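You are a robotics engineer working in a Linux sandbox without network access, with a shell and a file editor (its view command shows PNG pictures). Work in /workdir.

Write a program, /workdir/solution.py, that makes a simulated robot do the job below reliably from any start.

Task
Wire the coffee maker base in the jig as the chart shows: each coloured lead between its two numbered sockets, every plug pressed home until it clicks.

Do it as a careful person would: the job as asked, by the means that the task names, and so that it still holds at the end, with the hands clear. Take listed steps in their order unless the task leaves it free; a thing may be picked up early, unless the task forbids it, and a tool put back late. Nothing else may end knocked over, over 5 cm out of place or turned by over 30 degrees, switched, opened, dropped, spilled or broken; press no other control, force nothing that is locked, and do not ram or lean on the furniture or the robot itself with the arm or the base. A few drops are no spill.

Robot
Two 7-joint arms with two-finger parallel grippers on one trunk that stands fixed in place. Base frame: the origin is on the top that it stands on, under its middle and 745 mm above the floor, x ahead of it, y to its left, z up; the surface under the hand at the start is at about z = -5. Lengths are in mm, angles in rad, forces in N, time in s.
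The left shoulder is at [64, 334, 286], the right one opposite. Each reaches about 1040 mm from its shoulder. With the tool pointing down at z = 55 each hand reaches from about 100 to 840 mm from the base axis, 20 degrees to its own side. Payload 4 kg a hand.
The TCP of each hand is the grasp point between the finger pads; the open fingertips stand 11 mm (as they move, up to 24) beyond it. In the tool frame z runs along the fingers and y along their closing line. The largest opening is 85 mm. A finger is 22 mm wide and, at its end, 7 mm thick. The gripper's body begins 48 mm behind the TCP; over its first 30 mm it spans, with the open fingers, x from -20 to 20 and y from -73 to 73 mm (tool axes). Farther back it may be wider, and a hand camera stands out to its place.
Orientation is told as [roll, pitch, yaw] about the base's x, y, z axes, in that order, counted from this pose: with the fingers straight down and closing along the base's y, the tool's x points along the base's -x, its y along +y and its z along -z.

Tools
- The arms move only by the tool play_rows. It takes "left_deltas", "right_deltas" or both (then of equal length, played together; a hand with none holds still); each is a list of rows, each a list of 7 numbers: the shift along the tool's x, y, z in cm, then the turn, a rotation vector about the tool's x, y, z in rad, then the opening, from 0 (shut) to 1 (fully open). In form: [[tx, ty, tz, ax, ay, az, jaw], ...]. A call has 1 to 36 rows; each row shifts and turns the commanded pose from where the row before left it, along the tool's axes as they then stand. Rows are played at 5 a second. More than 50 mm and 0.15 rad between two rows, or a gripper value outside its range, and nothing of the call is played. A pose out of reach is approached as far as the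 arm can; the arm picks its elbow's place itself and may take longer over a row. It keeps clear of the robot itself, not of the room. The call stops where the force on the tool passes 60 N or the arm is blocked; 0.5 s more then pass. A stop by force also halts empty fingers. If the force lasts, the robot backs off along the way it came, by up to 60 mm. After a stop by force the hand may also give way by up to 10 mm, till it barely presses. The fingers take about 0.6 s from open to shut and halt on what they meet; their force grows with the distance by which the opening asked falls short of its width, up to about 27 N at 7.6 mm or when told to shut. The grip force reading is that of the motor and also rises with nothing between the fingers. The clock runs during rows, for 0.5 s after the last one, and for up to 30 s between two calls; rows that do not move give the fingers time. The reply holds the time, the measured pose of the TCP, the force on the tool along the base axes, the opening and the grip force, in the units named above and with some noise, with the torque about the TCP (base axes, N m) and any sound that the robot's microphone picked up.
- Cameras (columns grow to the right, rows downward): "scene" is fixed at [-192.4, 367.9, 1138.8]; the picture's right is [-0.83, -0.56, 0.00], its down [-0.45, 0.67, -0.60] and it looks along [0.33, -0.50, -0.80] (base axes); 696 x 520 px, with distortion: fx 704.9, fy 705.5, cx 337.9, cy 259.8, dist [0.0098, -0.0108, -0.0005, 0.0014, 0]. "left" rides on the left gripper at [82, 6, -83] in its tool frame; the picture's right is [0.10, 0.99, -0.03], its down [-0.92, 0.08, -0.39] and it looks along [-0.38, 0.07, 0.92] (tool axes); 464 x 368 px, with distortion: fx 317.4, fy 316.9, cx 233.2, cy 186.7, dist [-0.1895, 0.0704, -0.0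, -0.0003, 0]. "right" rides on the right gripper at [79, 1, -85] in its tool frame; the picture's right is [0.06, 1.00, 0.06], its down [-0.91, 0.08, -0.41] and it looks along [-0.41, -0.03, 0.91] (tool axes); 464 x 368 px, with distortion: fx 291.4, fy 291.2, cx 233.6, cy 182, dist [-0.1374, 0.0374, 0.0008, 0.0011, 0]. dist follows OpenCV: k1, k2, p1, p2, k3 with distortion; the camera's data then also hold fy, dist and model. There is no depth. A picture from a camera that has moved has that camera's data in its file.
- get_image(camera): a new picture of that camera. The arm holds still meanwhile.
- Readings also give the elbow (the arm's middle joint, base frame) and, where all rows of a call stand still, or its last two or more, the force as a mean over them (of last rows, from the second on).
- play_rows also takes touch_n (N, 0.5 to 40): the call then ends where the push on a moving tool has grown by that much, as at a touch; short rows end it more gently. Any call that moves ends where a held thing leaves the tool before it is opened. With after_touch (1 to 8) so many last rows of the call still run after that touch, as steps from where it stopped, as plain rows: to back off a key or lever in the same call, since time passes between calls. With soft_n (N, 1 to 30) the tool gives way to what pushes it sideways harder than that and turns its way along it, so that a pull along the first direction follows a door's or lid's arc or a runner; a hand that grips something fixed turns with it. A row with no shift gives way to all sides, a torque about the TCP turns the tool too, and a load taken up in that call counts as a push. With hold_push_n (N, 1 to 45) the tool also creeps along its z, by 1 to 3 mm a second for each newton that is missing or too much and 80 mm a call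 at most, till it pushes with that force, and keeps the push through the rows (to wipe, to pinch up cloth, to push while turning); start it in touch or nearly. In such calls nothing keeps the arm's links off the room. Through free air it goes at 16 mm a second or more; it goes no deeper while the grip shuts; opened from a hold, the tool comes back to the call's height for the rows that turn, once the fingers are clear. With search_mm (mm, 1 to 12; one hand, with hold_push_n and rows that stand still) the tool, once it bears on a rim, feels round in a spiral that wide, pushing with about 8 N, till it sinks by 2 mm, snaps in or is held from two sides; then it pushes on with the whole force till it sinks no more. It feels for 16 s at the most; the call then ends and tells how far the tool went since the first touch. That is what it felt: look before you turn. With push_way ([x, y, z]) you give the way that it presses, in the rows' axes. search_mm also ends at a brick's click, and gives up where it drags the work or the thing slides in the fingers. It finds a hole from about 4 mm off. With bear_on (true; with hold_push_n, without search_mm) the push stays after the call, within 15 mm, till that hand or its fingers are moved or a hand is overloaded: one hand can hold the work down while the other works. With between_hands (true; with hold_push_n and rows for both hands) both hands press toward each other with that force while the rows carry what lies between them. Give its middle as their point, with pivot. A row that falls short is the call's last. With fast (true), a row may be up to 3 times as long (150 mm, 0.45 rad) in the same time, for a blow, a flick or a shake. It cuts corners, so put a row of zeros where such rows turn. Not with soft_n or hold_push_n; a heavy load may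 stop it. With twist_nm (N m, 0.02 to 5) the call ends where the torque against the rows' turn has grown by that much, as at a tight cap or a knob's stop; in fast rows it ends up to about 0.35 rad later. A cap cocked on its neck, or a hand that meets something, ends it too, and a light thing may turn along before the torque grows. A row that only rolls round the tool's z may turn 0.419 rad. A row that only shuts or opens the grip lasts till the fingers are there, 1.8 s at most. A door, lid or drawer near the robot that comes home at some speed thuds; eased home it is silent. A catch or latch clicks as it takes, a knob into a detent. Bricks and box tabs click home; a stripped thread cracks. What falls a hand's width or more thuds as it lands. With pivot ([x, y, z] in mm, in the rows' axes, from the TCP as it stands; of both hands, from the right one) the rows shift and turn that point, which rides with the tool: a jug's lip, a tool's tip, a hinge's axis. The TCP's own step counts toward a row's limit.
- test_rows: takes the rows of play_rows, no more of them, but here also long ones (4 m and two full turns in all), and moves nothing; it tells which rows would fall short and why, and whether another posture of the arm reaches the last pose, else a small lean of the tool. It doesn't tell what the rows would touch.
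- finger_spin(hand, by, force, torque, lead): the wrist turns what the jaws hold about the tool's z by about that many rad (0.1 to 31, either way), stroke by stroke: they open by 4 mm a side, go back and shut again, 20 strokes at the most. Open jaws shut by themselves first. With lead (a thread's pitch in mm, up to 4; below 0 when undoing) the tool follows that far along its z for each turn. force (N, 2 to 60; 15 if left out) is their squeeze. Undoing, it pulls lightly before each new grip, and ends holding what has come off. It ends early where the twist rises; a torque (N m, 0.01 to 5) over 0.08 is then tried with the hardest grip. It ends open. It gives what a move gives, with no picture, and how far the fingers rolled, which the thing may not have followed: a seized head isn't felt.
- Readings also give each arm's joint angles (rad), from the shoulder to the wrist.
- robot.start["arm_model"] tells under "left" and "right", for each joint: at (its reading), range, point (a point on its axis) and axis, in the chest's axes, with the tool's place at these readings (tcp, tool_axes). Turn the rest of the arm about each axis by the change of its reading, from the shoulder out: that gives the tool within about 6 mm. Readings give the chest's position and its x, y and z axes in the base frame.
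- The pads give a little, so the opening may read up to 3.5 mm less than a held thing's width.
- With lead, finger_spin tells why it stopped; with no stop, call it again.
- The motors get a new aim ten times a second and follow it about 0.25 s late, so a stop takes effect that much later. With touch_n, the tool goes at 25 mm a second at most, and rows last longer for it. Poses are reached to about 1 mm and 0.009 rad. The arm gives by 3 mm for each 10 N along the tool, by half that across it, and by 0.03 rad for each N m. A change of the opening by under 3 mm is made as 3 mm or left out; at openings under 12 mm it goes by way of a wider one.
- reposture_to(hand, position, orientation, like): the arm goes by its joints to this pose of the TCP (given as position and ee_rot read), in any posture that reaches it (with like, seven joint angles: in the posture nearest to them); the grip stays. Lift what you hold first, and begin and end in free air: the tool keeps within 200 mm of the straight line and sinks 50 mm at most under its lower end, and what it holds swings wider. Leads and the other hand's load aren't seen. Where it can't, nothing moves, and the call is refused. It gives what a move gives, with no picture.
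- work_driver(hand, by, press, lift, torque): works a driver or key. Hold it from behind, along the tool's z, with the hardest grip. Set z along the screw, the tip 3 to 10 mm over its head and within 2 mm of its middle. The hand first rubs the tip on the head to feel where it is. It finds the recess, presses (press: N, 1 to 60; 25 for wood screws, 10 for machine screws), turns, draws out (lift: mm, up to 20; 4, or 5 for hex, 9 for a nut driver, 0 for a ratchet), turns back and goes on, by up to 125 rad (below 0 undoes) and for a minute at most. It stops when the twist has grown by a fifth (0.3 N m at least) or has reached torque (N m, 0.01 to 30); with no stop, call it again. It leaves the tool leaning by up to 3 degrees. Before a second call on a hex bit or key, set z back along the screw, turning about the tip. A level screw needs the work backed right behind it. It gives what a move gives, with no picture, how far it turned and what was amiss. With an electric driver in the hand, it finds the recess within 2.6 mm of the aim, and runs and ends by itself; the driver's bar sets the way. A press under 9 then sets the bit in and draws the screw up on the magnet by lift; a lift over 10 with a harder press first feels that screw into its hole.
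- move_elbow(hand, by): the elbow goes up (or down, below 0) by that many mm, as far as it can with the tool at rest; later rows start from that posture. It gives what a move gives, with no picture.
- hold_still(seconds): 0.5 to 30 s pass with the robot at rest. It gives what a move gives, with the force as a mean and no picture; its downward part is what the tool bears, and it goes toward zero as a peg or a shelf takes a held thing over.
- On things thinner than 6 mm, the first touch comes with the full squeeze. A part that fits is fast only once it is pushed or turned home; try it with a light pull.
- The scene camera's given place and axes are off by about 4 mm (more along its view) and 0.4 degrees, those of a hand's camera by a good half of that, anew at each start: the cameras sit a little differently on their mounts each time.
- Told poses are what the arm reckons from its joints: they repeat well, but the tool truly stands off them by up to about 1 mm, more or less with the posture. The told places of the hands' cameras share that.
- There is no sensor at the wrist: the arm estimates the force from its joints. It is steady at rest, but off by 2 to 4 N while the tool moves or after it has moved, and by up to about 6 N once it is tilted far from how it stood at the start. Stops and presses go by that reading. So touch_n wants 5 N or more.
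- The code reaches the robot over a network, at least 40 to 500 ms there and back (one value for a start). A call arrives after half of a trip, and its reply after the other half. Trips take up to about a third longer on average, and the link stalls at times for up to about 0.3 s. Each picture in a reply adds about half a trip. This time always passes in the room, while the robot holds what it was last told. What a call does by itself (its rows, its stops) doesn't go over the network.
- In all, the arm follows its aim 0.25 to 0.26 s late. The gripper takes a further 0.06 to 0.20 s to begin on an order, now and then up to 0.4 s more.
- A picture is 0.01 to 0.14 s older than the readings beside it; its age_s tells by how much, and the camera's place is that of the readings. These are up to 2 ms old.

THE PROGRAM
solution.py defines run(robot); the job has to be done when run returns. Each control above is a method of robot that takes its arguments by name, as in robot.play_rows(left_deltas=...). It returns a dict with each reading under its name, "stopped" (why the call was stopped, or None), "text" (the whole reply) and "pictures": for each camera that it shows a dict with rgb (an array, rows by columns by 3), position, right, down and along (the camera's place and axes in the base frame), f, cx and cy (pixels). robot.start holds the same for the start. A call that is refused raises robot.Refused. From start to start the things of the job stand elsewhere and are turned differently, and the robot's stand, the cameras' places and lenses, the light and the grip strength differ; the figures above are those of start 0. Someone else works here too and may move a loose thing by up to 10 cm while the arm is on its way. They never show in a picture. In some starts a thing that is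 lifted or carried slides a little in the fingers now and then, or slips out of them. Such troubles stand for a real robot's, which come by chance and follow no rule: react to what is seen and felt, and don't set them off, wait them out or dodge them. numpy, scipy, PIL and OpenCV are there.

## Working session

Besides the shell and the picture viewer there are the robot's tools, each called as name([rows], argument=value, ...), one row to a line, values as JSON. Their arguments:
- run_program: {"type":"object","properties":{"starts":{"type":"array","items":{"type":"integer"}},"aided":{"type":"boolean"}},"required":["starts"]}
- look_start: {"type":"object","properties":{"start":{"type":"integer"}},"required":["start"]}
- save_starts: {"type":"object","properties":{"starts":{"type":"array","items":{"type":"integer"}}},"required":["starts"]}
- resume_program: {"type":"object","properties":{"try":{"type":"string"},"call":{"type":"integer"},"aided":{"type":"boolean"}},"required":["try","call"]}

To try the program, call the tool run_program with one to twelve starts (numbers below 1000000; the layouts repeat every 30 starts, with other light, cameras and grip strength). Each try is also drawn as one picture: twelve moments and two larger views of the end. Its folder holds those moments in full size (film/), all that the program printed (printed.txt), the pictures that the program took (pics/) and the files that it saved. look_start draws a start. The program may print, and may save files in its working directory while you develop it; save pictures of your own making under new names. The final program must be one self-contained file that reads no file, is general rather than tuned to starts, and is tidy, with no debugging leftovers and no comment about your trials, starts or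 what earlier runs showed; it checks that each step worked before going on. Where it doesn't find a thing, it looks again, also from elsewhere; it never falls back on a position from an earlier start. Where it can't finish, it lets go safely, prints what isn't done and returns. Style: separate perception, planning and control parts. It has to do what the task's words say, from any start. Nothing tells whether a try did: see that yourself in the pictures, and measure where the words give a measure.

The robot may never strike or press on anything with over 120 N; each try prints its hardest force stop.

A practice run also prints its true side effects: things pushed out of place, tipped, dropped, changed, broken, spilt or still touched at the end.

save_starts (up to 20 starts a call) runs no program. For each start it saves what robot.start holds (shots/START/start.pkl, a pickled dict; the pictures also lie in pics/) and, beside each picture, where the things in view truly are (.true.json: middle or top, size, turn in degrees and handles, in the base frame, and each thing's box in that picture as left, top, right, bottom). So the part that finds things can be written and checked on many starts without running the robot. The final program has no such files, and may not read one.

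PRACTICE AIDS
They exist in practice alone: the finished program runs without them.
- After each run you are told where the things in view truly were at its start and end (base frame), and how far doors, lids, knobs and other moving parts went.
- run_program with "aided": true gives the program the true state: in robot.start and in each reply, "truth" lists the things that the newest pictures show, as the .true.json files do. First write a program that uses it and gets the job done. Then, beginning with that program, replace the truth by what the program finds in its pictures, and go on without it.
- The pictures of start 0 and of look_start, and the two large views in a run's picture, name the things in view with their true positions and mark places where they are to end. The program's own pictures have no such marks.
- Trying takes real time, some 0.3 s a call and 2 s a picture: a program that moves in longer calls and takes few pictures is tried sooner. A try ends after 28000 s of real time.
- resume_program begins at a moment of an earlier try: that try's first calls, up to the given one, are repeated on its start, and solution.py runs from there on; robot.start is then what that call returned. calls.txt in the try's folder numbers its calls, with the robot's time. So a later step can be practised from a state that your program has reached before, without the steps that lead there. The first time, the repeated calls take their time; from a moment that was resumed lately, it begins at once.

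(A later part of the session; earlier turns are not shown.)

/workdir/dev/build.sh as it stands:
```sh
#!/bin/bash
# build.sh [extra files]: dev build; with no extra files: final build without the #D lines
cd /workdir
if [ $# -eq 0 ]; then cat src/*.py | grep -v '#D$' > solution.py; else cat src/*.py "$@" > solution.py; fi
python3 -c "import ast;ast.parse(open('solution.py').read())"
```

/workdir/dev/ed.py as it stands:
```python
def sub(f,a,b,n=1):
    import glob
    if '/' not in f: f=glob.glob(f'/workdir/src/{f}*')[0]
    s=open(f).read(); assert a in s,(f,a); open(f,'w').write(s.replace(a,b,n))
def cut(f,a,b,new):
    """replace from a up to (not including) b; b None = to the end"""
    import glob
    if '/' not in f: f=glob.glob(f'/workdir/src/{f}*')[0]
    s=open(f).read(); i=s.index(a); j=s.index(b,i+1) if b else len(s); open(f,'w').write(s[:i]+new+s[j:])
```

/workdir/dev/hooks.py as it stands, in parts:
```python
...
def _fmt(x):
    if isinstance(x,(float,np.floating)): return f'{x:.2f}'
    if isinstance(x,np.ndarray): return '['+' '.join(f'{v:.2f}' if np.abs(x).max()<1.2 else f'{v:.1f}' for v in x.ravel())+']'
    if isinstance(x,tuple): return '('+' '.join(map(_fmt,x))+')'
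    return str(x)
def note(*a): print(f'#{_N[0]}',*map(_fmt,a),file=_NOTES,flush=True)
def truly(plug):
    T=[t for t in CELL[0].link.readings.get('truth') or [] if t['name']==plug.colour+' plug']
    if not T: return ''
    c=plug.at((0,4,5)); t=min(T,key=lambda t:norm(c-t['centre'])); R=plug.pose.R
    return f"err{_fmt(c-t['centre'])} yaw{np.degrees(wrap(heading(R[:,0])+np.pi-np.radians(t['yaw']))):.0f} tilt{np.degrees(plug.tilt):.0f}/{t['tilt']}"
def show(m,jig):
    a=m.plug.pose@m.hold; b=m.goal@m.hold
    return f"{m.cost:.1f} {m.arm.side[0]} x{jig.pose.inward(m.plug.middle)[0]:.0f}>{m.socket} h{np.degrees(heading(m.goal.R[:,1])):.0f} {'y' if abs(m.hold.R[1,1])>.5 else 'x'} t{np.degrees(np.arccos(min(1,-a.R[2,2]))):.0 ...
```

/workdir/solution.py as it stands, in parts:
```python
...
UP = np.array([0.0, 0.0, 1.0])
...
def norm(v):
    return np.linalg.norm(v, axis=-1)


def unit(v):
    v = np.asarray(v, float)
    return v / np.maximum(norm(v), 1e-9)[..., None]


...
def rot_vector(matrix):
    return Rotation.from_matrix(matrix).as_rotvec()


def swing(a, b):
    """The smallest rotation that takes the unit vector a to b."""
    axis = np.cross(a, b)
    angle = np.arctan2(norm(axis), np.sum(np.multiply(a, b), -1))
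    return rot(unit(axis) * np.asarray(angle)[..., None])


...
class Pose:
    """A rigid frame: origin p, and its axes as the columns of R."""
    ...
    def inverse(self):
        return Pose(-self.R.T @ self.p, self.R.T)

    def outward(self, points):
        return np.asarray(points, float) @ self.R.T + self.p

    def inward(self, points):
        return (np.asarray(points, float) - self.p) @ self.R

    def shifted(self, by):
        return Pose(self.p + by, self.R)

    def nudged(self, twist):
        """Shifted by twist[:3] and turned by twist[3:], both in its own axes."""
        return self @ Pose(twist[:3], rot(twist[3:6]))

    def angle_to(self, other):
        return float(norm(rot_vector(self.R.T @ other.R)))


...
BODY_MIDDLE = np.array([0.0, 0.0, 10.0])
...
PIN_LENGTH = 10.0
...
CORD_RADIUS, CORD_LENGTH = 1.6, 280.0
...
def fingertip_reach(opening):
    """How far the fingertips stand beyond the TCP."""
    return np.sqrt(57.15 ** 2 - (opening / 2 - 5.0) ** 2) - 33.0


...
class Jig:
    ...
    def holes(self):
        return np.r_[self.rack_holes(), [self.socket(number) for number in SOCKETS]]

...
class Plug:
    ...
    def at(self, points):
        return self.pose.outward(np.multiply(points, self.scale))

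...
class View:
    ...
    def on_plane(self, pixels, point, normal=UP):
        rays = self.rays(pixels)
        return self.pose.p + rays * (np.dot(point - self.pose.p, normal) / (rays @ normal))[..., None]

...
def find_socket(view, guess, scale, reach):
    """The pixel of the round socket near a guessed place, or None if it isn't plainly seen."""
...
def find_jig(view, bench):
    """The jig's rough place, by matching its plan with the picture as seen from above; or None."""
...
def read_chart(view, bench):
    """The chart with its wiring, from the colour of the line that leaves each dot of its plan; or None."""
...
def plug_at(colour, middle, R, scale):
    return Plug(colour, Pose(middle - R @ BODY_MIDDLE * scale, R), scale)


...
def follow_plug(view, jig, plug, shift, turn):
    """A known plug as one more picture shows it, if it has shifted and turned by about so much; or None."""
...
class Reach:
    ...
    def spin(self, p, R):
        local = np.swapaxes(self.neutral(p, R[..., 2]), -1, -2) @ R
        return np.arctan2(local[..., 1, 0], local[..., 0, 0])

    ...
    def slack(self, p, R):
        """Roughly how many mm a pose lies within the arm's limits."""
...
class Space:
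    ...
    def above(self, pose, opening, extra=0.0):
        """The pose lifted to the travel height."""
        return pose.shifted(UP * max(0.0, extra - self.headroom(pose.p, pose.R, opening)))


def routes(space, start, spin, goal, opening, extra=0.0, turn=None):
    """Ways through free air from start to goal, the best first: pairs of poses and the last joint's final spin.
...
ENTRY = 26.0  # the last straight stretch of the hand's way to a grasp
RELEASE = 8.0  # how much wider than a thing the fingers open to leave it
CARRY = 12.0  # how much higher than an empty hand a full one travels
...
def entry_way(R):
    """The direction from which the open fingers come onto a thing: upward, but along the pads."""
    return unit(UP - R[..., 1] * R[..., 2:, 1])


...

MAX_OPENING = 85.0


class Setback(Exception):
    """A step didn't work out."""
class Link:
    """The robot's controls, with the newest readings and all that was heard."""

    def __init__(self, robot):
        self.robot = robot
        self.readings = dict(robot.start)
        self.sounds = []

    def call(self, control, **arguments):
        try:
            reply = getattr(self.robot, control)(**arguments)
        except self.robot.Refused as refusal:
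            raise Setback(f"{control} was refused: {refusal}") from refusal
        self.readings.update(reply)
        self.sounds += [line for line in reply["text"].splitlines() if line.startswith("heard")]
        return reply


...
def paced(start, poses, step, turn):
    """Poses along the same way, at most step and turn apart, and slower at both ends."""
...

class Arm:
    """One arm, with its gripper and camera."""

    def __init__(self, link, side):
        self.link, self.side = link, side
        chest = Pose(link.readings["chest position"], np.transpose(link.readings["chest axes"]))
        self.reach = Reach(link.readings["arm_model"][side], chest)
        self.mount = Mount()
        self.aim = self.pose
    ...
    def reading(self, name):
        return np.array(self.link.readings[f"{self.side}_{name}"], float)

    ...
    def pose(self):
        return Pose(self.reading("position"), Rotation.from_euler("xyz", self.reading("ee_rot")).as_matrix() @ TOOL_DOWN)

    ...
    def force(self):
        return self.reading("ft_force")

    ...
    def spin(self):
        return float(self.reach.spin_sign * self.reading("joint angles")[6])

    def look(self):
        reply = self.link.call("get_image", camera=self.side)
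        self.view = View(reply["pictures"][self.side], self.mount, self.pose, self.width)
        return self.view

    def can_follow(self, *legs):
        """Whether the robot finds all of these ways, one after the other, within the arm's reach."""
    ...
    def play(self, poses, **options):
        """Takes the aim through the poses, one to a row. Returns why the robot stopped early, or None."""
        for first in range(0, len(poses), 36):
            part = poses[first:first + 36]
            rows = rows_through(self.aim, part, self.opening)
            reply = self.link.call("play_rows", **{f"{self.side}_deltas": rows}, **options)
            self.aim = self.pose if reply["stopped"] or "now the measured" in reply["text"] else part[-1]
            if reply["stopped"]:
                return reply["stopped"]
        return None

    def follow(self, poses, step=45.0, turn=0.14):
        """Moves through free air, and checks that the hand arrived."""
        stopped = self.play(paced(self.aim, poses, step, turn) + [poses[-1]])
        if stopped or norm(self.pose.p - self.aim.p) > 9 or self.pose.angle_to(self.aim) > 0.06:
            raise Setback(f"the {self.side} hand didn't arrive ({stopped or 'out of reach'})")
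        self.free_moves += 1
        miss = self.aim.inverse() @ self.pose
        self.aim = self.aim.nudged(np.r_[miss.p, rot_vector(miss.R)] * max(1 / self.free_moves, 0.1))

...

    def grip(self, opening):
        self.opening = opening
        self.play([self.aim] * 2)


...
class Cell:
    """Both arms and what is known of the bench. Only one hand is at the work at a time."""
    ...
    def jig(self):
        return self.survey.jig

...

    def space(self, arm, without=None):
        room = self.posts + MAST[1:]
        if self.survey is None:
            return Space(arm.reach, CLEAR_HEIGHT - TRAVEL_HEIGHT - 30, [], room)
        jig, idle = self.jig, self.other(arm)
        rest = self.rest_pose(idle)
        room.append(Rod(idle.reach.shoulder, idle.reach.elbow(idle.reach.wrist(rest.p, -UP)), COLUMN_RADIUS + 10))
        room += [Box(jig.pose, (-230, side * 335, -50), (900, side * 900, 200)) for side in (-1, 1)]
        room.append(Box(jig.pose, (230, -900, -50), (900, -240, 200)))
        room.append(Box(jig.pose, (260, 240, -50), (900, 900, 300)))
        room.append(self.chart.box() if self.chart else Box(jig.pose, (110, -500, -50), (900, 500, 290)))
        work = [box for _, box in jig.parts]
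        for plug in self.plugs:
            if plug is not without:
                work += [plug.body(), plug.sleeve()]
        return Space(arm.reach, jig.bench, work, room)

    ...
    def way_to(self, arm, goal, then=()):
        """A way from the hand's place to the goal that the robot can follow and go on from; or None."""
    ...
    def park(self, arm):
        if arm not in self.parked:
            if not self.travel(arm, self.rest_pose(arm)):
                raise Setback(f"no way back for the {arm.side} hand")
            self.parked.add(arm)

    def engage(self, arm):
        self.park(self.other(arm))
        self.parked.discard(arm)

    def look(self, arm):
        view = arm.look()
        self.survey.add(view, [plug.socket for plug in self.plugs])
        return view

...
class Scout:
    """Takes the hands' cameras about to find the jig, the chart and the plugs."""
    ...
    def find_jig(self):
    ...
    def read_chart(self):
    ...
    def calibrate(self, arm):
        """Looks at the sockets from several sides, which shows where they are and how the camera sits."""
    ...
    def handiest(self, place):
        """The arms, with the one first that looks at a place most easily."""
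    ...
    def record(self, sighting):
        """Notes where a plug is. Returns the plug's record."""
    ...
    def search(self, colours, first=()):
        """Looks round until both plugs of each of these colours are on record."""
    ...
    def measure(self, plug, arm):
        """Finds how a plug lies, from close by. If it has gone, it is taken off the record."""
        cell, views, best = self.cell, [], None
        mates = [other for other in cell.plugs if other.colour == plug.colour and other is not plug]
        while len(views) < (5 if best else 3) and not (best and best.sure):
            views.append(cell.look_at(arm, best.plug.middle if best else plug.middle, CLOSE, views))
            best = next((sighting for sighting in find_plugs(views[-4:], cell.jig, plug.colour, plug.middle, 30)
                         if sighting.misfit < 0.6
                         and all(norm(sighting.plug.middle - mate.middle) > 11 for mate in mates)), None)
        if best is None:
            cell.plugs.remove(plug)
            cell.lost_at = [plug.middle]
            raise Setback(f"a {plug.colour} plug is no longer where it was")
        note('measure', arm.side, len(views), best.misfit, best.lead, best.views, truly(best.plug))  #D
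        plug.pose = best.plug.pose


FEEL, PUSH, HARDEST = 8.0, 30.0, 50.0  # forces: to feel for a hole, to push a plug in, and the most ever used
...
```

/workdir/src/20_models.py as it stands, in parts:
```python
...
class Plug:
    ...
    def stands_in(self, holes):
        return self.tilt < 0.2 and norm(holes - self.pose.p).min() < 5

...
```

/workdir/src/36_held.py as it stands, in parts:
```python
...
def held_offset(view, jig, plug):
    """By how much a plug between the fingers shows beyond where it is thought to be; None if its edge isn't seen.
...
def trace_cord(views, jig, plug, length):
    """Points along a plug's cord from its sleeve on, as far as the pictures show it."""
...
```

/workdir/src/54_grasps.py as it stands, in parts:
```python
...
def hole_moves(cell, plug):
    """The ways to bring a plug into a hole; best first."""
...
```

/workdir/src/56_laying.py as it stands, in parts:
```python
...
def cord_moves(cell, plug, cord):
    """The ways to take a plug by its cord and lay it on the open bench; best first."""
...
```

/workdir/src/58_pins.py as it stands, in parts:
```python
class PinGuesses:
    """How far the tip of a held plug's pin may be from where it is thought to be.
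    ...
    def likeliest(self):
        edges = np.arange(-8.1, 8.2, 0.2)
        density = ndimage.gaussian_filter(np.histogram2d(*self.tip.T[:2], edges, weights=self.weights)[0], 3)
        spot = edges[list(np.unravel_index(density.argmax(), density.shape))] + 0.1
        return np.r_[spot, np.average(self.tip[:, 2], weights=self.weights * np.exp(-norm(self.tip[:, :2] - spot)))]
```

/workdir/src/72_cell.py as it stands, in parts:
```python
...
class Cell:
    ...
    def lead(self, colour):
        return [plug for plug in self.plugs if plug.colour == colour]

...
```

```bash
cd /workdir; python3 - <<'E'
exec(open('/workdir/dev/ed.py').read())
sub('70','''            self.aim = self.pose if reply["stopped"] or "now the measured" in reply["text"] else part[-1]
''','''            if "row's line" in reply["text"]:
                self.aim = nearest_on([self.aim, *part], self.pose.p)
            else:
                self.aim = self.pose if reply["stopped"] or "now the measured" in reply["text"] else part[-1]
''')
sub('70','''class Arm:''','''def nearest_on(poses, point):
    """The pose on a way that is nearest to a point."""
    return min(paced(poses[0], poses[1:], 0.2, 0.01), key=lambda pose: norm(pose.p - point))


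class Arm:''')
cut('70','    def follow(self','    def grip(self','''    def follow(self, poses, step=45.0, turn=0.14, **options):
        """Moves through free air, and checks that the hand arrived."""
        stopped = self.play(paced(self.aim, poses, step, turn) + [poses[-1]], **options)
        if stopped or norm(self.pose.p - self.aim.p) > 9 or self.pose.angle_to(self.aim) > 0.06:
            raise Setback(f"the {self.side} hand didn't arrive ({stopped or 'out of reach'})")
        self.free_moves += 1
        miss = self.aim.inverse() @ self.pose
        self.aim = self.aim.nudged(np.r_[miss.p, rot_vector(miss.R)] * max(1 / self.free_moves, 0.1))

    def feel(self, by, force, step=1.5):
        """Shifts the hand until the push on it has grown by force. Returns whether it met something."""
        count = int(norm(by) / step) + 1
        return bool(self.play([self.aim.shifted(by * (i + 1) / count) for i in range(count)], touch_n=force))

    def close_in(self, goal, way, distances):
        """Comes toward a goal from the side way, taking a better aim at each of the distances from it.

        Returns whether it met something.
        """
        trim = np.zeros(3)
        for distance in distances:
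            if self.feel(goal + distance * way + trim - self.aim.p, TOUCH, 3.0 if distance > 5 else 1.5):
                return True
            miss = goal - self.pose.p
            miss -= way * (miss @ way)
            trim += np.clip(0.7 * miss, -1.5, 1.5)
            note('  close', distance, miss)  #D
        return False

''')
sub('70','MAX_OPENING = 85.0\n','MAX_OPENING = 85.0\nTOUCH, PROBE, PUSH, HARDEST = 10.0, 28.0, 40.0, 50.0  # forces: to notice a thing, to try a socket, to push a plug home\n')
sub('74','''        """Finds how a plug lies, from close by. If it has gone, it is taken off the record."""''','''        """Finds how a plug lies, from close by, and returns the views. If it has gone, it is taken off the record."""''')
sub('74','''        plug.pose = best.plug.pose
''','''        plug.pose = best.plug.pose
        return views[-4:]
''')
E
cat > src/76_fitter.py <<'E'
class Fitter:
    """Carries out the moves: takes plugs up, and presses them into their holes or lays them down."""

    def __init__(self, cell):
        self.cell = cell
        self.doubted = None  # the place of the plug that last seemed to have been moved

    def carries(self, move, start, spin, home):
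        """The ways to carry a plug to over the tool pose home on which its cord stays slack."""
        space, mate, extra = self.cell.space(move.arm, move.plug), self.cell.mate(move.plug), CARRY + move.dangle / 2
        over = space.above(home, move.plug.width, extra)
        for way, _ in routes(space, start, spin, over, move.plug.width, extra, move.turn):
            if max(norm(pose.outward(20 * UP) - mate.middle) for pose in way) < CORD_LENGTH - move.dangle:
                yield way

    def lifted(self, move, grasp):
        return self.cell.space(move.arm).above(grasp, move.plug.width, CARRY + move.dangle / 2)

    def way_for(self, move):
        """The way to over the plug, if the robot can do the whole move after it; else None."""
        arm, grasp, home = move.arm, move.grasp, move.goal @ move.hold
        entry, lifted = grasp.shifted(ENTRY * entry_way(grasp.R)), self.lifted(move, grasp)
        for carry in self.carries(move, lifted, arm.reach.spin(lifted.p, lifted.R), home):
            then = [entry], [grasp], [lifted], carry, [home.shifted(-10 * UP)]
            way = self.cell.way_to(arm, self.cell.space(arm).above(entry, arm.opening), then)
            if way is not None:
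                return way
        return None

    def perform(self, move, way):
        try:
            held = self.pick(move, way)
            self.carry(move, held)
            if move.dangle:
                self.lay(move, held)
            else:
                self.insert(move, held)
        except Setback:
            self.lower(move)
            raise
        finally:
            self.let_go(move.arm)

    def check_place(self, arm, plug):
        """Looks once more, from just over a plug, that it hasn't been moved."""
        seen = follow_plug(arm.look(), self.cell.jig, plug, 2.0, 0.1)
        note('entry', seen and (seen.misfit, seen.views, arm.pose.R.T @ (seen.plug.middle - plug.middle), seen.plug.pose.angle_to(plug.pose)), truly(plug))  #D
        moved = seen is None or seen.misfit > 0.55 or norm(seen.plug.middle - plug.middle) > 4
        if moved and (self.doubted is None or norm(self.doubted - plug.middle) > 3):
            self.doubted = plug.middle
            raise Setback(f"a {plug.colour} plug seems to have been moved")

    def pick(self, move, way):
        """Takes the plug up. Returns its pose in the tool's frame."""
        arm, plug, grasp = move.arm, move.plug, move.grasp
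        back = entry_way(grasp.R)
        arm.opening = move.opening
        arm.follow(way)
        arm.follow([grasp.shifted(ENTRY * back)], step=20)
        if move.dangle < 40:
            self.check_place(arm, plug)
        if arm.close_in(grasp.p, back, (14, 5, 0)):
            note('met', arm.pose.p - grasp.p)  #D
            if norm(arm.pose.p - grasp.p) > 3:
                raise Setback(f"the fingers met something beside a {plug.colour} plug")
            arm.play([arm.aim.shifted(0.7 * back)])
        held = arm.pose.inverse() @ plug.pose
        arm.grip(0.0)
        note('grip', arm.width, plug.width, arm.force, arm.reading('grasp_force'), truly(plug))  #D
        if not (0.7 < arm.width < 8 if move.dangle else -2 < arm.width - plug.width < 1.6):
            arm.grip(move.opening)
            raise Setback(f"the fingers missed a {plug.colour} plug")
        if not move.dangle:
            squeezed = held.R[:, np.abs(held.R[1]).argmax()]
            R = swing(squeezed, np.array([0, np.sign(squeezed[1]), 0])) @ held.R
            held = plug_at(plug.colour, held.outward(BODY_MIDDLE * plug.scale) * (1, 0, 1), R, plug.scale).pose
        arm.follow([self.lifted(move, arm.aim)], **self.care(move))
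        return held

    def care(self, move):
        """How to move with a plug: slowly, and ready to stop, if its cord may be caught somewhere."""
        if move.plug.stands_in(self.cell.jig.holes()):
            return {"step": 16, "turn": 0.1}
        return {"step": 5, "turn": 0.06, "touch_n": 1.5 * TOUCH}

    def carry(self, move, held):
        arm, home, width = move.arm, move.goal @ held.inverse(), move.arm.width
        way = next((way for way in self.carries(move, arm.aim, arm.spin, home) if arm.can_follow(way, [home])), None)
        if way is None:
            raise Setback(f"there is no way to carry a {move.plug.colour} plug")
        arm.follow(way, **self.care(move))
        if arm.width < (0.5 if move.dangle else width - 3):
            raise Setback(f"a {move.plug.colour} plug slipped out of the fingers")

    def lay(self, move, held):
        """Sets a dangling plug on the bench, and draws its cord out from it."""
        arm, plug, home = move.arm, move.plug, move.goal @ held.inverse()
        toward_plug = unit((move.goal.p - home.outward(20 * UP)) * (1, 1, 0))
        arm.follow([home.shifted(0.7 * move.dangle * toward_plug + (move.dangle + 25) * UP)], step=12)
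        arm.feel(home.p - arm.aim.p, TOUCH, 4.0)
        plug.pose = arm.pose @ held
        note('laid', truly(plug))  #D

    def take_aim(self, move, held):
        """Comes down toward the hole, looking at it and at the plug. Returns its place and guesses for the pin's."""
        cell, arm, plug, hole = self.cell, move.arm, move.plug, move.goal.p
        home = move.goal @ held.inverse()
        guesses, offset = PinGuesses(home.R[:, 1]), None
        for height in (None, PIN_LENGTH + 16):
            if height:
                arm.follow([home.shifted(height * UP)], step=12)
            view = cell.look(arm)
            offset = held_offset(view, cell.jig, Plug(plug.colour, arm.pose @ held, plug.scale)) or offset
            pixel = find_socket(view, hole, cell.jig.scale, 2.5)
            if pixel is not None:
                hole = view.on_plane(pixel, hole)
            note('aim', offset and offset[0], pixel is not None and hole - move.goal.p, truly(Plug(plug.colour, arm.pose @ held, plug.scale)))  #D
        if offset is not None:
            guesses.see(*offset)
        return hole, guesses

    def find_hole(self, move, held):
        """Tries the pin on the hole until it sinks in."""
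        arm, plug = move.arm, move.plug
        hole, guesses = self.take_aim(move, held)
        tip = held.outward(-PIN_LENGTH * plug.scale * UP)
        for _ in range(16):
            guess = guesses.likeliest()
            arm.close_in(hole - guess - arm.pose.R @ tip, UP, (7, 3.5, 0.5))
            arm.feel(-(PIN_LENGTH + 12) * UP, PROBE if move.socket else TOUCH)
            reached = arm.pose.outward(tip) - hole
            note('probe', guess, reached, arm.force, truly(Plug(plug.colour, arm.pose @ held, plug.scale)))  #D
            if arm.width < plug.width - 3:
                raise Setback(f"a {plug.colour} plug slipped out of the fingers")
            if reached[2] + guess[2] < -3.5:
                arm.play([arm.aim.shifted((arm.pose.p - arm.aim.p) * (1, 1, 0))])
                return
            guesses.feel(reached)
            arm.play([arm.aim.shifted(rise * UP) for rise in (3, 6, 9, 12)])
        raise Setback(f"a {plug.colour} plug doesn't go into its hole")

    def press(self, arm, force):
        """Presses straight down, and eases off again. Returns how far the hand sank."""
        top = arm.pose.p[2]
        if force > PUSH:
            arm.play([arm.aim.shifted(-depth * UP) for depth in (2, 4)])
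        if not arm.feel(-25 * UP, float(np.clip(force - arm.force[2], TOUCH, PUSH)), 1.0 if force > PUSH else 1.5):
            arm.play([arm.pose])
        note('press', force, top - arm.pose.p[2], arm.force, len(self.cell.link.sounds))  #D
        return top - arm.pose.p[2]

    def press_on_top(self, arm, plug):
        """Lets go of a plug that stands in its socket, and presses it with the shut fingertips."""
        arm.grip(arm.width + RELEASE)
        R = arm.aim.R
        edge = R @ (np.clip(-100 * R[2, 0], -10, 10), 0, fingertip_reach(0))
        over = Pose(plug.at(2 * BODY_MIDDLE) + (PIN_LENGTH + 6) * UP - edge, R)
        arm.follow([arm.aim.shifted((over.p[2] - arm.aim.p[2]) * UP), over], step=8)
        arm.grip(0.0)
        arm.feel(-(PIN_LENGTH + 12) * UP, TOUCH)
        self.press(arm, HARDEST)
        arm.follow([over], step=8)

    def insert(self, move, held):
        link, arm, plug = self.cell.link, move.arm, move.plug
        clicks = link.clicks
        self.find_hole(move, held)
        plug.pose = move.goal
        if move.socket:
            if self.press(arm, PUSH) > 0.5 or link.clicks == clicks:
                self.press(arm, HARDEST)
            if link.clicks == clicks:
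                self.press_on_top(arm, plug)
            if link.clicks == clicks:
                raise Setback(f"a {plug.colour} plug didn't click")
            plug.socket = move.socket
        note('in', truly(plug))  #D

    def lower(self, move):
        """After a setback: sets down what the fingers still hold, and notes where the plug has got to."""
        arm = move.arm
        if arm.opening == 0:
            if arm.width > 0.7:
                arm.feel(UP * min(0.0, self.cell.jig.bench + 24 - arm.aim.p[2]), TOUCH, 4.0)
            self.cell.lose(move.plug, np.r_[arm.pose.outward(20 * UP)[:2], self.cell.jig.bench + 25])

    def let_go(self, arm):
        if arm.opening == 0:
            arm.grip(max(arm.width + RELEASE, PINCH))
        arm.follow([self.cell.space(arm).above(arm.aim, arm.opening)], step=20)


E
cat > src/80_job.py <<'E'
class Job:
    """Wires one lead after the other, and starts a step afresh if it fails."""

    def __init__(self, robot):
        self.cell = Cell(robot)
        self.scout, self.fitter = Scout(self.cell), Fitter(self.cell)
        self.failed = []  # the grasps of the moves that went wrong

    def wired(self, colour):
        return sum(plug.socket > 0 for plug in self.cell.lead(colour)) == 2

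    def ranked(self, moves):
        """The moves by their cost, with those put back that begin as a failed one did."""
        for move in moves:
            move.cost += sum(3 * np.exp(-norm(move.grasp.p - grasp.p) / 15 - move.grasp.angle_to(grasp))
                             for grasp in self.failed)
        return sorted(moves, key=lambda move: move.cost)

    def advance(self, colour):
        """Makes the next move with a lead; a plug that lies loose comes first."""
        cell, scout, fitter = self.cell, self.scout, self.fitter
        scout.search([colour], cell.lost_at)
        free = [plug for plug in cell.lead(colour) if not plug.socket]
        free = [plug for plug in free if not plug.stands_in(cell.jig.holes())] or free
        moves = self.ranked([move for plug in free for move in hole_moves(cell, plug)])
        plug, arm = (moves[0].plug, moves[0].arm) if moves else (free[0], scout.handiest(free[0].middle)[0])
        views = scout.measure(plug, arm)
        moves = self.ranked(hole_moves(cell, plug))
        if not plug.stands_in(cell.jig.holes()):
            moves += self.ranked(cord_moves(cell, plug, trace_cord(views, cell.jig, plug, CORD_LENGTH / 2)))
        for move in sorted(moves, key=lambda move: move.cost)[:60]:
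            cell.engage(move.arm)
            way = fitter.way_for(move)
            note('MOVE' if way else 'no way', colour, show(move, cell.jig))  #D
            if way is not None:
                self.failed.append(move.grasp)
                fitter.perform(move, way)
                self.failed.pop()
                return
        raise Setback(f"no hand can take a {colour} plug")

    def run(self):
        cell, scout = self.cell, self.scout
        scout.find_jig()
        scout.read_chart()
        for arm in cell.arms:
            scout.calibrate(arm)
        scout.search(list(cell.chart.wiring))
        for colour in cell.chart.wiring:
            for _ in range(7):
                if self.wired(colour):
                    break
                try:
                    self.advance(colour)
                except Setback as setback:
                    note('SETBACK', setback)  #D
        print(sorted(plug.socket for plug in cell.plugs))
        for arm in cell.arms:
            cell.park(arm)


def run(robot):
    Job(robot).run()
E
python3 - <<'E'
exec(open('/workdir/dev/ed.py').read())
sub('70','''        self.sounds = []
''','''        self.sounds = []  #D
        self.clicks = 0
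''')
sub('70','''if line.startswith("heard")]
''','''if line.startswith("heard")]  #D
        self.clicks += any(line.startswith("heard") and ("snap" in line or "click" in line)
                           for line in reply["text"].splitlines())
''')
sub('70','with the newest readings and all that was heard','with the newest readings and a count of the clicks heard')
sub('72','''    def space(self''','''    def lose(self, plug, near):
        """Takes a plug off the record, to be looked for again."""
        self.plugs.remove(plug)
        self.lost_at = [near]

    def space(self''')
sub('74','''            cell.plugs.remove(plug)
            cell.lost_at = [plug.middle]
''','''            cell.lose(plug, plug.middle)
''')
sub('/workdir/dev/hooks.py','''turn{m.turn and round(np.degrees(m.turn))}"''','''turn{m.turn and round(np.degrees(m.turn))}"+(f" s{m.dangle:.0f} to{_fmt(jig.pose.inward(m.goal.p)[:2])}" if m.dangle else '')''')
E
dev/build.sh dev/hooks.py; python3 -m pyflakes solution.py 2>&1 | head
```

```text
python3.13: No module named pyflakes
```

run_program(starts=[0,2,4,6,9,12,17,22], aided=true)

```text
start 0: the program crashed; ended at 715 s after 320 calls; force stops 0; side effects: none; picture: runs/011_start0/film.png
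truly, at the start (base frame, mm): brown lead middle [199.0, 24.0, 6.0]; brown plug middle [183.0, -43.0, 17.0], turned -149.0 degrees; brown plug middle [252.0, -59.0, 10.0], turned -57.0 degrees; blue lead middle [328.0, 53.0, 4.0]; blue plug middle [302.0, -28.0, 17.0], turned 178.0 degrees; blue plug middle [348.0, -29.0, 17.0], turned 178.0 degrees; red lead middle [206.0, -464.0, 4.0]; red plug middle [186.0, -382.0, 17.0], turned -2.0 degrees; red plug middle [233.0, -384.0, 17.0], turned -2.0 degrees; green lead middle [309.0, -468.0, 4.0]; green plug middle [289.0, -386.0, 17.0], turned -2.0 degrees; green plug middle [335.0, -387.0, 17.0], turned -2.0 degrees; wiring chart middle [532.0, -148.0, 133.0], turned -93.0 degrees; crate middle [606.0, -712.0, 32.0], turned -91.0 degrees; crate middle [277.0, -756.0, 32.0], turned -17.0 degrees
truly, at the end (base frame, mm): brown lead middle [135.0, -80.0, 27.0]; brown plug middle [210.0, -186.0, 48.0], turned -120.0 degrees; brown plug middle [152.0, -1.0, 6.0], turned -93.0 degrees; blue lead middle [328.0, 53.0, 4.0]; blue plug middle [302.0, -28.0, 17.0], turned 178.0 degrees; blue plug middle [348.0, -29.0, 17.0], turned 178.0 degrees; red lead middle [270.0, -388.0, 25.0]; red plug middle [189.0, -380.0, 17.0], turned 48.0 degrees; red plug middle [234.0, -293.0, 48.0], turned 15.0 degrees; green lead middle [309.0, -468.0, 4.0]; green plug middle [289.0, -386.0, 17.0], turned -2.0 degrees; green plug middle [335.0, -387.0, 17.0], turned -2.0 degrees; crate middle [277.0, -756.0, 32.0], turned -17.0 degrees; crate middle [362.0, 331.0, 32.0], turned -1.0 degrees; crate middle [665.0, 258.0, 55.0], turned -90.0 degrees
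[0, 0, 0, 0, 0, 0, 3, 5]
Traceback (most recent call last):
  File "solution.py", line 2053, in run
    Job(robot).run()
    ~~~~~~~~~~~~~~^^
  File "solution.py", line 2049, in run
    cell.park(arm)
    ~~~~~~~~~^^^^^
  File "solution.py", line 1659, in park
    if not self.travel(arm, self.rest_pose(arm)):
           ~~~~~~~~~~~^^^^^^^^^^^^^^^^^^^^^^^^^^
  File "solution.py", line 1645, in travel
    arm.follow(way)
    ~~~~~~~~~~^^^^^
  File "solution.py", line 1546, in follow
    raise Setback(f"the {self.side} hand didn't arrive ({stopped or 'out of reach'})")
<run_path>.Setback: the left hand didn't arrive (out of reach)

start 2: the program crashed; ended at 396 s after 142 calls; force stops 0; side effects: none; picture: runs/011_start2/film.png
truly, at the start (base frame, mm): brown lead middle [248.0, 61.0, 6.0]; brown plug middle [231.0, -22.0, 18.0], turned -176.0 degrees; brown plug middle [278.0, -19.0, 18.0], turned -176.0 degrees; blue lead middle [350.0, 68.0, 6.0]; blue plug middle [334.0, -14.0, 18.0], turned -176.0 degrees; blue plug middle [380.0, -11.0, 18.0], turned -176.0 degrees; red lead middle [324.0, -418.0, 7.0]; red plug middle [258.0, -379.0, 18.0], turned 4.0 degrees; red plug middle [308.0, -340.0, 9.0], turned 99.0 degrees; green lead middle [391.0, -451.0, 6.0]; green plug middle [361.0, -372.0, 18.0], turned 4.0 degrees; green plug middle [407.0, -368.0, 18.0], turned 4.0 degrees; wiring chart middle [587.0, -100.0, 125.0], turned -96.0 degrees; crate middle [470.0, -734.0, 31.0], turned 20.0 degrees
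truly, at the end (base frame, mm): brown lead middle [272.0, -21.0, 20.0]; brown plug middle [231.0, -23.0, 18.0], turned -179.0 degrees; brown plug middle [263.0, -114.0, 50.0], turned -120.0 degrees; blue lead middle [350.0, 68.0, 6.0]; blue plug middle [334.0, -14.0, 18.0], turned -176.0 degrees; blue plug middle [380.0, -11.0, 18.0], turned -176.0 degrees; red lead middle [324.0, -418.0, 7.0]; red plug middle [258.0, -379.0, 18.0], turned 4.0 degrees; red plug middle [308.0, -340.0, 9.0], turned 99.0 degrees; green lead middle [391.0, -451.0, 6.0]; green plug middle [361.0, -372.0, 18.0], turned 4.0 degrees; green plug middle [407.0, -368.0, 18.0], turned 4.0 degrees; crate middle [324.0, 369.0, 31.0], turned 10.0 degrees; crate middle [649.0, 334.0, 60.0], turned -88.0 degrees; crate middle [470.0, -734.0, 31.0], turned 20.0 degrees
[0, 0, 0, 0, 0, 0, 0, 1]
Traceback (most recent call last):
  File "solution.py", line 2053, in run
    Job(robot).run()
    ~~~~~~~~~~~~~~^^
  File "solution.py", line 2049, in run
    cell.park(arm)
    ~~~~~~~~~^^^^^
  File "solution.py", line 1659, in park
    if not self.travel(arm, self.rest_pose(arm)):
           ~~~~~~~~~~~^^^^^^^^^^^^^^^^^^^^^^^^^^
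  File "solution.py", line 1645, in travel
    arm.follow(way)
    ~~~~~~~~~~^^^^^
  File "solution.py", line 1546, in follow
    raise Setback(f"the {self.side} hand didn't arrive ({stopped or 'out of reach'})")
<run_path>.Setback: the left hand didn't arrive (out of reach)

start 4: the program crashed; ended at 422 s after 154 calls; force stops 0; side effects: none; picture: runs/011_start4/film.png
truly, at the start (base frame, mm): brown lead middle [273.0, 55.0, 5.0]; brown plug middle [257.0, -28.0, 18.0], turned -175.0 degrees; brown plug middle [304.0, -24.0, 18.0], turned -175.0 degrees; blue lead middle [375.0, 64.0, 5.0]; blue plug middle [359.0, -19.0, 18.0], turned -175.0 degrees; blue plug middle [406.0, -15.0, 18.0], turned -175.0 degrees; red lead middle [318.0, -464.0, 5.0]; red plug middle [288.0, -385.0, 18.0], turned 5.0 degrees; red plug middle [334.0, -381.0, 18.0], turned 5.0 degrees; green lead middle [420.0, -455.0, 5.0]; green plug middle [390.0, -376.0, 18.0], turned 5.0 degrees; green plug middle [436.0, -372.0, 18.0], turned 5.0 degrees; wiring chart middle [612.0, -110.0, 127.0], turned -99.0 degrees; crate middle [448.0, -740.0, 28.0], turned 6.0 degrees; crate middle [755.0, -589.0, 28.0], turned -83.0 degrees
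truly, at the end (base frame, mm): brown lead middle [238.0, -103.0, 29.0]; brown plug middle [291.0, -185.0, 49.0], turned -165.0 degrees; brown plug middle [290.0, -119.0, 49.0], turned -120.0 degrees; blue lead middle [375.0, 64.0, 5.0]; blue plug middle [359.0, -19.0, 18.0], turned -175.0 degrees; blue plug middle [406.0, -15.0, 18.0], turned -175.0 degrees; red lead middle [318.0, -464.0, 5.0]; red plug middle [288.0, -385.0, 18.0], turned 5.0 degrees; red plug middle [334.0, -381.0, 18.0], turned 5.0 degrees; green lead middle [420.0, -455.0, 5.0]; green plug middle [390.0, -376.0, 18.0], turned 5.0 degrees; green plug middle [436.0, -372.0, 18.0], turned 5.0 degrees; crate middle [407.0, 341.0, 28.0], turned 12.0 degrees; crate middle [448.0, -740.0, 28.0], turned 6.0 degrees; crate middle [694.0, 321.0, 53.0], turned -84.0 degrees
[0, 0, 0, 0, 0, 0, 1, 3]
Traceback (most recent call last):
  File "solution.py", line 2053, in run
    Job(robot).run()
    ~~~~~~~~~~~~~~^^
  File "solution.py", line 2049, in run
    cell.park(arm)
    ~~~~~~~~~^^^^^
  File "solution.py", line 1659, in park
    if not self.travel(arm, self.rest_pose(arm)):
           ~~~~~~~~~~~^^^^^^^^^^^^^^^^^^^^^^^^^^
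  File "solution.py", line 1645, in travel
    arm.follow(way)
    ~~~~~~~~~~^^^^^
  File "solution.py", line 1546, in follow
    raise Setback(f"the {self.side} hand didn't arrive ({stopped or 'out of reach'})")
<run_path>.Setback: the left hand didn't arrive (out of reach)

start 6: the program crashed; ended at 407 s after 163 calls; force stops 0; side effects: none; picture: runs/011_start6/film.png
truly, at the start (base frame, mm): brown lead middle [193.0, 45.0, 4.0]; brown plug middle [178.0, -38.0, 16.0], turned -175.0 degrees; brown plug middle [223.0, -34.0, 16.0], turned -175.0 degrees; blue lead middle [293.0, 54.0, 4.0]; blue plug middle [278.0, -29.0, 16.0], turned -175.0 degrees; blue plug middle [324.0, -25.0, 16.0], turned -175.0 degrees; red lead middle [252.0, -452.0, 8.0]; red plug middle [208.0, -395.0, 16.0], turned 5.0 degrees; red plug middle [273.0, -360.0, 6.0], turned 32.0 degrees; green lead middle [339.0, -465.0, 4.0]; green plug middle [309.0, -386.0, 16.0], turned 5.0 degrees; green plug middle [354.0, -382.0, 16.0], turned 5.0 degrees; wiring chart middle [613.0, -183.0, 119.0], turned -83.0 degrees; crate middle [342.0, -781.0, 32.0], turned -1.0 degrees; crate middle [600.0, 277.0, 59.0], turned -83.0 degrees
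truly, at the end (base frame, mm): brown lead middle [158.0, -114.0, 26.0]; brown plug middle [211.0, -195.0, 46.0], turned -165.0 degrees; brown plug middle [210.0, -131.0, 46.0], turned -120.0 degrees; blue lead middle [293.0, 54.0, 4.0]; blue plug middle [278.0, -29.0, 16.0], turned -175.0 degrees; blue plug middle [324.0, -25.0, 16.0], turned -175.0 degrees; red lead middle [252.0, -452.0, 8.0]; red plug middle [208.0, -395.0, 16.0], turned 5.0 degrees; red plug middle [273.0, -360.0, 6.0], turned 32.0 degrees; green lead middle [339.0, -465.0, 4.0]; green plug middle [309.0, -386.0, 16.0], turned 5.0 degrees; green plug middle [354.0, -382.0, 16.0], turned 5.0 degrees; crate middle [600.0, 277.0, 59.0], turned -83.0 degrees; crate middle [342.0, -781.0, 32.0], turned -1.0 degrees
[0, 0, 0, 0, 0, 0, 1, 3]
Traceback (most recent call last):
  File "solution.py", line 2053, in run
    Job(robot).run()
    ~~~~~~~~~~~~~~^^
  File "solution.py", line 2049, in run
    cell.park(arm)
    ~~~~~~~~~^^^^^
  File "solution.py", line 1659, in park
    if not self.travel(arm, self.rest_pose(arm)):
           ~~~~~~~~~~~^^^^^^^^^^^^^^^^^^^^^^^^^^
  File "solution.py", line 1645, in travel
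    arm.follow(way)
    ~~~~~~~~~~^^^^^
  File "solution.py", line 1546, in follow
    raise Setback(f"the {self.side} hand didn't arrive ({stopped or 'out of reach'})")
<run_path>.Setback: the left hand didn't arrive (out of reach)

start 9: the program crashed; ended at 591 s after 249 calls; force stops 0; side effects: none; picture: runs/011_start9/film.png
truly, at the start (base frame, mm): brown lead middle [238.0, 74.0, 1.0]; brown plug middle [211.0, -5.0, 13.0], turned 176.0 degrees; brown plug middle [253.0, -8.0, 13.0], turned 176.0 degrees; blue lead middle [331.0, 67.0, 1.0]; blue plug middle [305.0, -12.0, 13.0], turned 176.0 degrees; blue plug middle [348.0, -15.0, 13.0], turned 176.0 degrees; red lead middle [190.0, -405.0, 3.0]; red plug middle [210.0, -306.0, 11.0], turned 57.0 degrees; red plug middle [229.0, -365.0, 13.0], turned 1.0 degrees; green lead middle [296.0, -451.0, 1.0]; green plug middle [280.0, -369.0, 13.0], turned -4.0 degrees; green plug middle [322.0, -372.0, 13.0], turned -4.0 degrees; wiring chart middle [618.0, -220.0, 126.0], turned -84.0 degrees; crate middle [612.0, -658.0, 25.0], turned -98.0 degrees; crate middle [306.0, -773.0, 25.0], turned -2.0 degrees
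truly, at the end (base frame, mm): brown lead middle [183.0, -143.0, 31.0]; brown plug middle [214.0, -171.0, 41.0], turned -90.0 degrees; brown plug middle [226.0, -107.0, 41.0], turned -135.0 degrees; blue lead middle [331.0, 67.0, 1.0]; blue plug middle [305.0, -12.0, 13.0], turned 176.0 degrees; blue plug middle [348.0, -15.0, 13.0], turned 176.0 degrees; red lead middle [190.0, -405.0, 3.0]; red plug middle [210.0, -306.0, 11.0], turned 57.0 degrees; red plug middle [229.0, -365.0, 13.0], turned 1.0 degrees; green lead middle [296.0, -451.0, 1.0]; green plug middle [280.0, -369.0, 13.0], turned -4.0 degrees; green plug middle [322.0, -372.0, 13.0], turned -4.0 degrees; crate middle [384.0, 333.0, 25.0], turned 0.0 degrees; crate middle [306.0, -773.0, 25.0], turned -2.0 degrees; crate middle [687.0, 311.0, 53.0], turned -92.0 degrees
[0, 0, 0, 0, 0, 0, 1, 3]
Traceback (most recent call last):
  File "solution.py", line 2053, in run
    Job(robot).run()
    ~~~~~~~~~~~~~~^^
  File "solution.py", line 2049, in run
    cell.park(arm)
    ~~~~~~~~~^^^^^
  File "solution.py", line 1659, in park
    if not self.travel(arm, self.rest_pose(arm)):
           ~~~~~~~~~~~^^^^^^^^^^^^^^^^^^^^^^^^^^
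  File "solution.py", line 1645, in travel
    arm.follow(way)
    ~~~~~~~~~~^^^^^
  File "solution.py", line 1546, in follow
    raise Setback(f"the {self.side} hand didn't arrive ({stopped or 'out of reach'})")
<run_path>.Setback: the left hand didn't arrive (out of reach)

start 12: the program crashed; ended at 530 s after 195 calls; force stops 0; side effects: none; picture: runs/011_start12/film.png
truly, at the start (base frame, mm): brown lead middle [193.0, 109.0, 3.0]; brown plug middle [164.0, 47.0, 13.0], turned -177.0 degrees; brown plug middle [215.0, 17.0, 2.0], turned -79.0 degrees; blue lead middle [283.0, 134.0, 0.0]; blue plug middle [265.0, 52.0, 13.0], turned -177.0 degrees; blue plug middle [311.0, 54.0, 13.0], turned -177.0 degrees; red lead middle [208.0, -390.0, 0.0]; red plug middle [182.0, -311.0, 13.0], turned 3.0 degrees; red plug middle [227.0, -308.0, 13.0], turned 3.0 degrees; green lead middle [309.0, -385.0, 0.0]; green plug middle [282.0, -306.0, 13.0], turned 3.0 degrees; green plug middle [328.0, -303.0, 13.0], turned 3.0 degrees; wiring chart middle [543.0, -198.0, 122.0], turned -87.0 degrees; crate middle [625.0, -599.0, 27.0], turned -90.0 degrees; crate middle [282.0, -686.0, 27.0], turned 14.0 degrees
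truly, at the end (base frame, mm): brown lead middle [191.0, 138.0, 4.0]; brown plug middle [165.0, 48.0, 13.0], turned -179.0 degrees; brown plug middle [178.0, 143.0, 5.0], turned -165.0 degrees; blue lead middle [283.0, 134.0, 0.0]; blue plug middle [265.0, 52.0, 13.0], turned -177.0 degrees; blue plug middle [311.0, 54.0, 13.0], turned -177.0 degrees; red lead middle [208.0, -390.0, 0.0]; red plug middle [182.0, -311.0, 13.0], turned 3.0 degrees; red plug middle [227.0, -308.0, 13.0], turned 3.0 degrees; green lead middle [309.0, -385.0, 0.0]; green plug middle [282.0, -306.0, 13.0], turned 3.0 degrees; green plug middle [328.0, -303.0, 13.0], turned 3.0 degrees; crate middle [612.0, 380.0, 53.0], turned -86.0 degrees; crate middle [282.0, -686.0, 27.0], turned 14.0 degrees; crate middle [328.0, 441.0, 27.0], turned 6.0 degrees
[0, 0, 0, 0, 0, 0, 0, 0]
Traceback (most recent call last):
  File "solution.py", line 2053, in run
    Job(robot).run()
    ~~~~~~~~~~~~~~^^
  File "solution.py", line 2049, in run
    cell.park(arm)
    ~~~~~~~~~^^^^^
  File "solution.py", line 1659, in park
    if not self.travel(arm, self.rest_pose(arm)):
           ~~~~~~~~~~~^^^^^^^^^^^^^^^^^^^^^^^^^^
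  File "solution.py", line 1645, in travel
    arm.follow(way)
    ~~~~~~~~~~^^^^^
  File "solution.py", line 1546, in follow
    raise Setback(f"the {self.side} hand didn't arrive ({stopped or 'out of reach'})")
<run_path>.Setback: the right hand didn't arrive (out of reach)

start 17: the program ran to its end; ended at 882 s after 425 calls; force stops 1, the hardest at 60 N; side effects: none; picture: runs/011_start17/film.png
truly, at the start (base frame, mm): brown lead middle [234.0, 113.0, 4.0]; brown plug middle [222.0, 30.0, 15.0], turned -173.0 degrees; brown plug middle [266.0, 35.0, 15.0], turned -173.0 degrees; blue lead middle [343.0, 94.0, 25.0]; blue plug middle [319.0, 42.0, 15.0], turned -173.0 degrees; blue plug middle [365.0, 11.0, 4.0], turned -41.0 degrees; red lead middle [295.0, -403.0, 4.0]; red plug middle [264.0, -325.0, 15.0], turned 7.0 degrees; red plug middle [308.0, -320.0, 15.0], turned 7.0 degrees; green lead middle [393.0, -392.0, 4.0]; green plug middle [361.0, -314.0, 15.0], turned 7.0 degrees; green plug middle [405.0, -309.0, 15.0], turned 7.0 degrees; crate middle [439.0, -626.0, 28.0], turned 5.0 degrees; wiring chart middle [661.0, -142.0, 137.0], turned -71.0 degrees; crate middle [756.0, -561.0, 28.0], turned -81.0 degrees
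truly, at the end (base frame, mm): brown lead middle [215.0, -39.0, 31.0]; brown plug middle [260.0, -127.0, 45.0], turned -165.0 degrees; brown plug middle [258.0, -63.0, 46.0], turned -129.0 degrees; blue lead middle [270.0, -38.0, 66.0]; blue plug middle [302.0, -63.0, 45.0], turned -45.0 degrees; blue plug middle [237.0, -9.0, 8.0], turned -93.0 degrees; red lead middle [223.0, -256.0, 27.0]; red plug middle [262.0, -173.0, 45.0], turned -45.0 degrees; red plug middle [292.0, -227.0, 45.0], turned -30.0 degrees; green lead middle [366.0, -166.0, 42.0]; green plug middle [327.0, -145.0, 45.0], turned 60.0 degrees; green plug middle [352.0, -57.0, 45.0], turned 60.0 degrees; crate middle [305.0, 415.0, 28.0], turned 3.0 degrees; crate middle [652.0, 368.0, 53.0], turned -84.0 degrees; crate middle [439.0, -626.0, 28.0], turned 5.0 degrees
[1, 2, 3, 4, 5, 7, 8]

start 22: the program crashed; ended at 475 s after 264 calls; force stops 0; side effects: none; picture: runs/011_start22/film.png
truly, at the start (base frame, mm): brown lead middle [204.0, -35.0, 1.0]; brown plug middle [175.0, -114.0, 13.0], turned 175.0 degrees; brown plug middle [220.0, -118.0, 13.0], turned 175.0 degrees; blue lead middle [303.0, -43.0, 1.0]; blue plug middle [274.0, -122.0, 13.0], turned 175.0 degrees; blue plug middle [319.0, -125.0, 13.0], turned 176.0 degrees; red lead middle [162.0, -553.0, 1.0]; red plug middle [146.0, -471.0, 13.0], turned -5.0 degrees; red plug middle [192.0, -475.0, 13.0], turned -4.0 degrees; green lead middle [262.0, -561.0, 1.0]; green plug middle [246.0, -479.0, 13.0], turned -5.0 degrees; green plug middle [291.0, -483.0, 13.0], turned -4.0 degrees; wiring chart middle [503.0, -365.0, 116.0], turned -73.0 degrees; crate middle [647.0, 131.0, 95.0], turned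 -95.0 degrees; crate middle [549.0, -763.0, 91.0], turned -88.0 degrees
truly, at the end (base frame, mm): brown lead middle [204.0, -35.0, 1.0]; brown plug middle [175.0, -114.0, 13.0], turned 175.0 degrees; brown plug middle [220.0, -118.0, 13.0], turned 175.0 degrees; blue lead middle [303.0, -43.0, 1.0]; blue plug middle [274.0, -122.0, 13.0], turned 175.0 degrees; blue plug middle [319.0, -125.0, 13.0], turned 176.0 degrees; red lead middle [162.0, -553.0, 1.0]; red plug middle [146.0, -471.0, 13.0], turned -5.0 degrees; red plug middle [192.0, -475.0, 13.0], turned -4.0 degrees; green lead middle [262.0, -561.0, 1.0]; green plug middle [246.0, -479.0, 13.0], turned -5.0 degrees; green plug middle [291.0, -483.0, 13.0], turned -4.0 degrees; wiring chart middle [503.0, -365.0, 116.0], turned -73.0 degrees; crate middle [213.0, -856.0, 24.0], turned -9.0 degrees; crate middle [358.0, 263.0, 24.0], turned -6.0 degrees; crate middle [647.0, 131.0, 95.0], turned -95.0 degrees
[0, 0, 0, 0, 0, 0, 0, 0]
Traceback (most recent call last):
  File "solution.py", line 2053, in run
    Job(robot).run()
    ~~~~~~~~~~~~~~^^
  File "solution.py", line 2049, in run
    cell.park(arm)
    ~~~~~~~~~^^^^^
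  File "solution.py", line 1660, in park
    raise Setback(f"no way back for the {arm.side} hand")
<run_path>.Setback: no way back for the right hand
```

```bash
cd /workdir; grep -v "search\|no way" runs/011_start2/notes.log | sed -n 3,26p | cut -c1-150; for s in 0 4 6 9 12 22; do grep -m2 SETBACK runs/011_start$s/notes.log | cut -c1-200; done
```

```text
#59 measure left 2 0.30 1.00 2.00 err[-0.86 0.54 0.89] yaw-0 tilt0/0
#60 MOVE brown 2.6 l x-29>1 h150 x t0/0 turn56
#63 entry (0.14 1.00 [-0.23 -0.08 0.18] 0.01) err[-0.86 0.54 0.89] yaw-0 tilt0/0
#64   close 14 [-0.08 0.09 0.00]
#65   close 5 [-0.08 -0.01 0.00]
#66   close 0 [-0.18 0.09 0.00]
#67 grip 14.40 14.53 [1.5 -0.7 0.9] [45.3] err[-0.86 0.54 0.89] yaw-0 tilt0/0
#71 aim 0.30 [-0.20 -0.15 0.00] err[-1.4 0.1 0.1] yaw-0 tilt0/1
#73 aim 0.10 [-0.20 -0.03 0.00] err[-0.98 0.54 -0.01] yaw-0 tilt0/0
#74   close 7 [0.23 -0.32 0.00]
#75   close 3.50 [0.33 0.08 0.00]
#76   close 0.50 [-0.57 0.48 0.00]
#77 probe [0.00 0.00 -0.20] [0.2 -0.1 -2.2] [-0.2 1.1 1.4] err[-1.4 0.2 0.2] yaw-0 tilt0/0
#79   close 7 [0.13 -0.32 0.00]
#80   close 3.50 [-0.07 -0.22 0.00]
#81   close 0.50 [-0.17 0.28 0.00]
#82 probe [0.40 -0.20 0.31] [-0.5 0.3 -10.7] [-2.8 7.4 22.7] err[-1.16 0.58 -0.31] yaw-0 tilt0/0
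#84 press 40.00 0.00 [0.20 0.90 0.90] 1
#84 in err[-0.46 0.34 0.03] yaw0 tilt0/0
#86 SETBACK the left hand didn't arrive (out of reach)
#88 SETBACK the left hand didn't arrive (out of reach)
#90 SETBACK the left hand didn't arrive (out of reach)
#92 SETBACK the left hand didn't arrive (out of reach)
#94 SETBACK the left hand didn't arrive (out of reach)
#102 SETBACK a brown plug seems to have been moved
#278 SETBACK the left hand didn't arrive (out of reach)
#110 SETBACK the left hand didn't arrive (out of reach)
#112 SETBACK the left hand didn't arrive (out of reach)
#119 SETBACK the left hand didn't arrive (out of reach)
#121 SETBACK the left hand didn't arrive (out of reach)
#94 SETBACK a brown plug is no longer where it was
#121 SETBACK the left hand didn't arrive (stopped in row 23 (left hand): the force on the tool changed by as much as was asked; the commanded pose now lies on the row's line, as far along as the tool 
#72 SETBACK the fingers missed a brown plug
#123 SETBACK the fingers missed a brown plug
#52 SETBACK no way back for the right hand
#53 SETBACK no way back for the right hand
```

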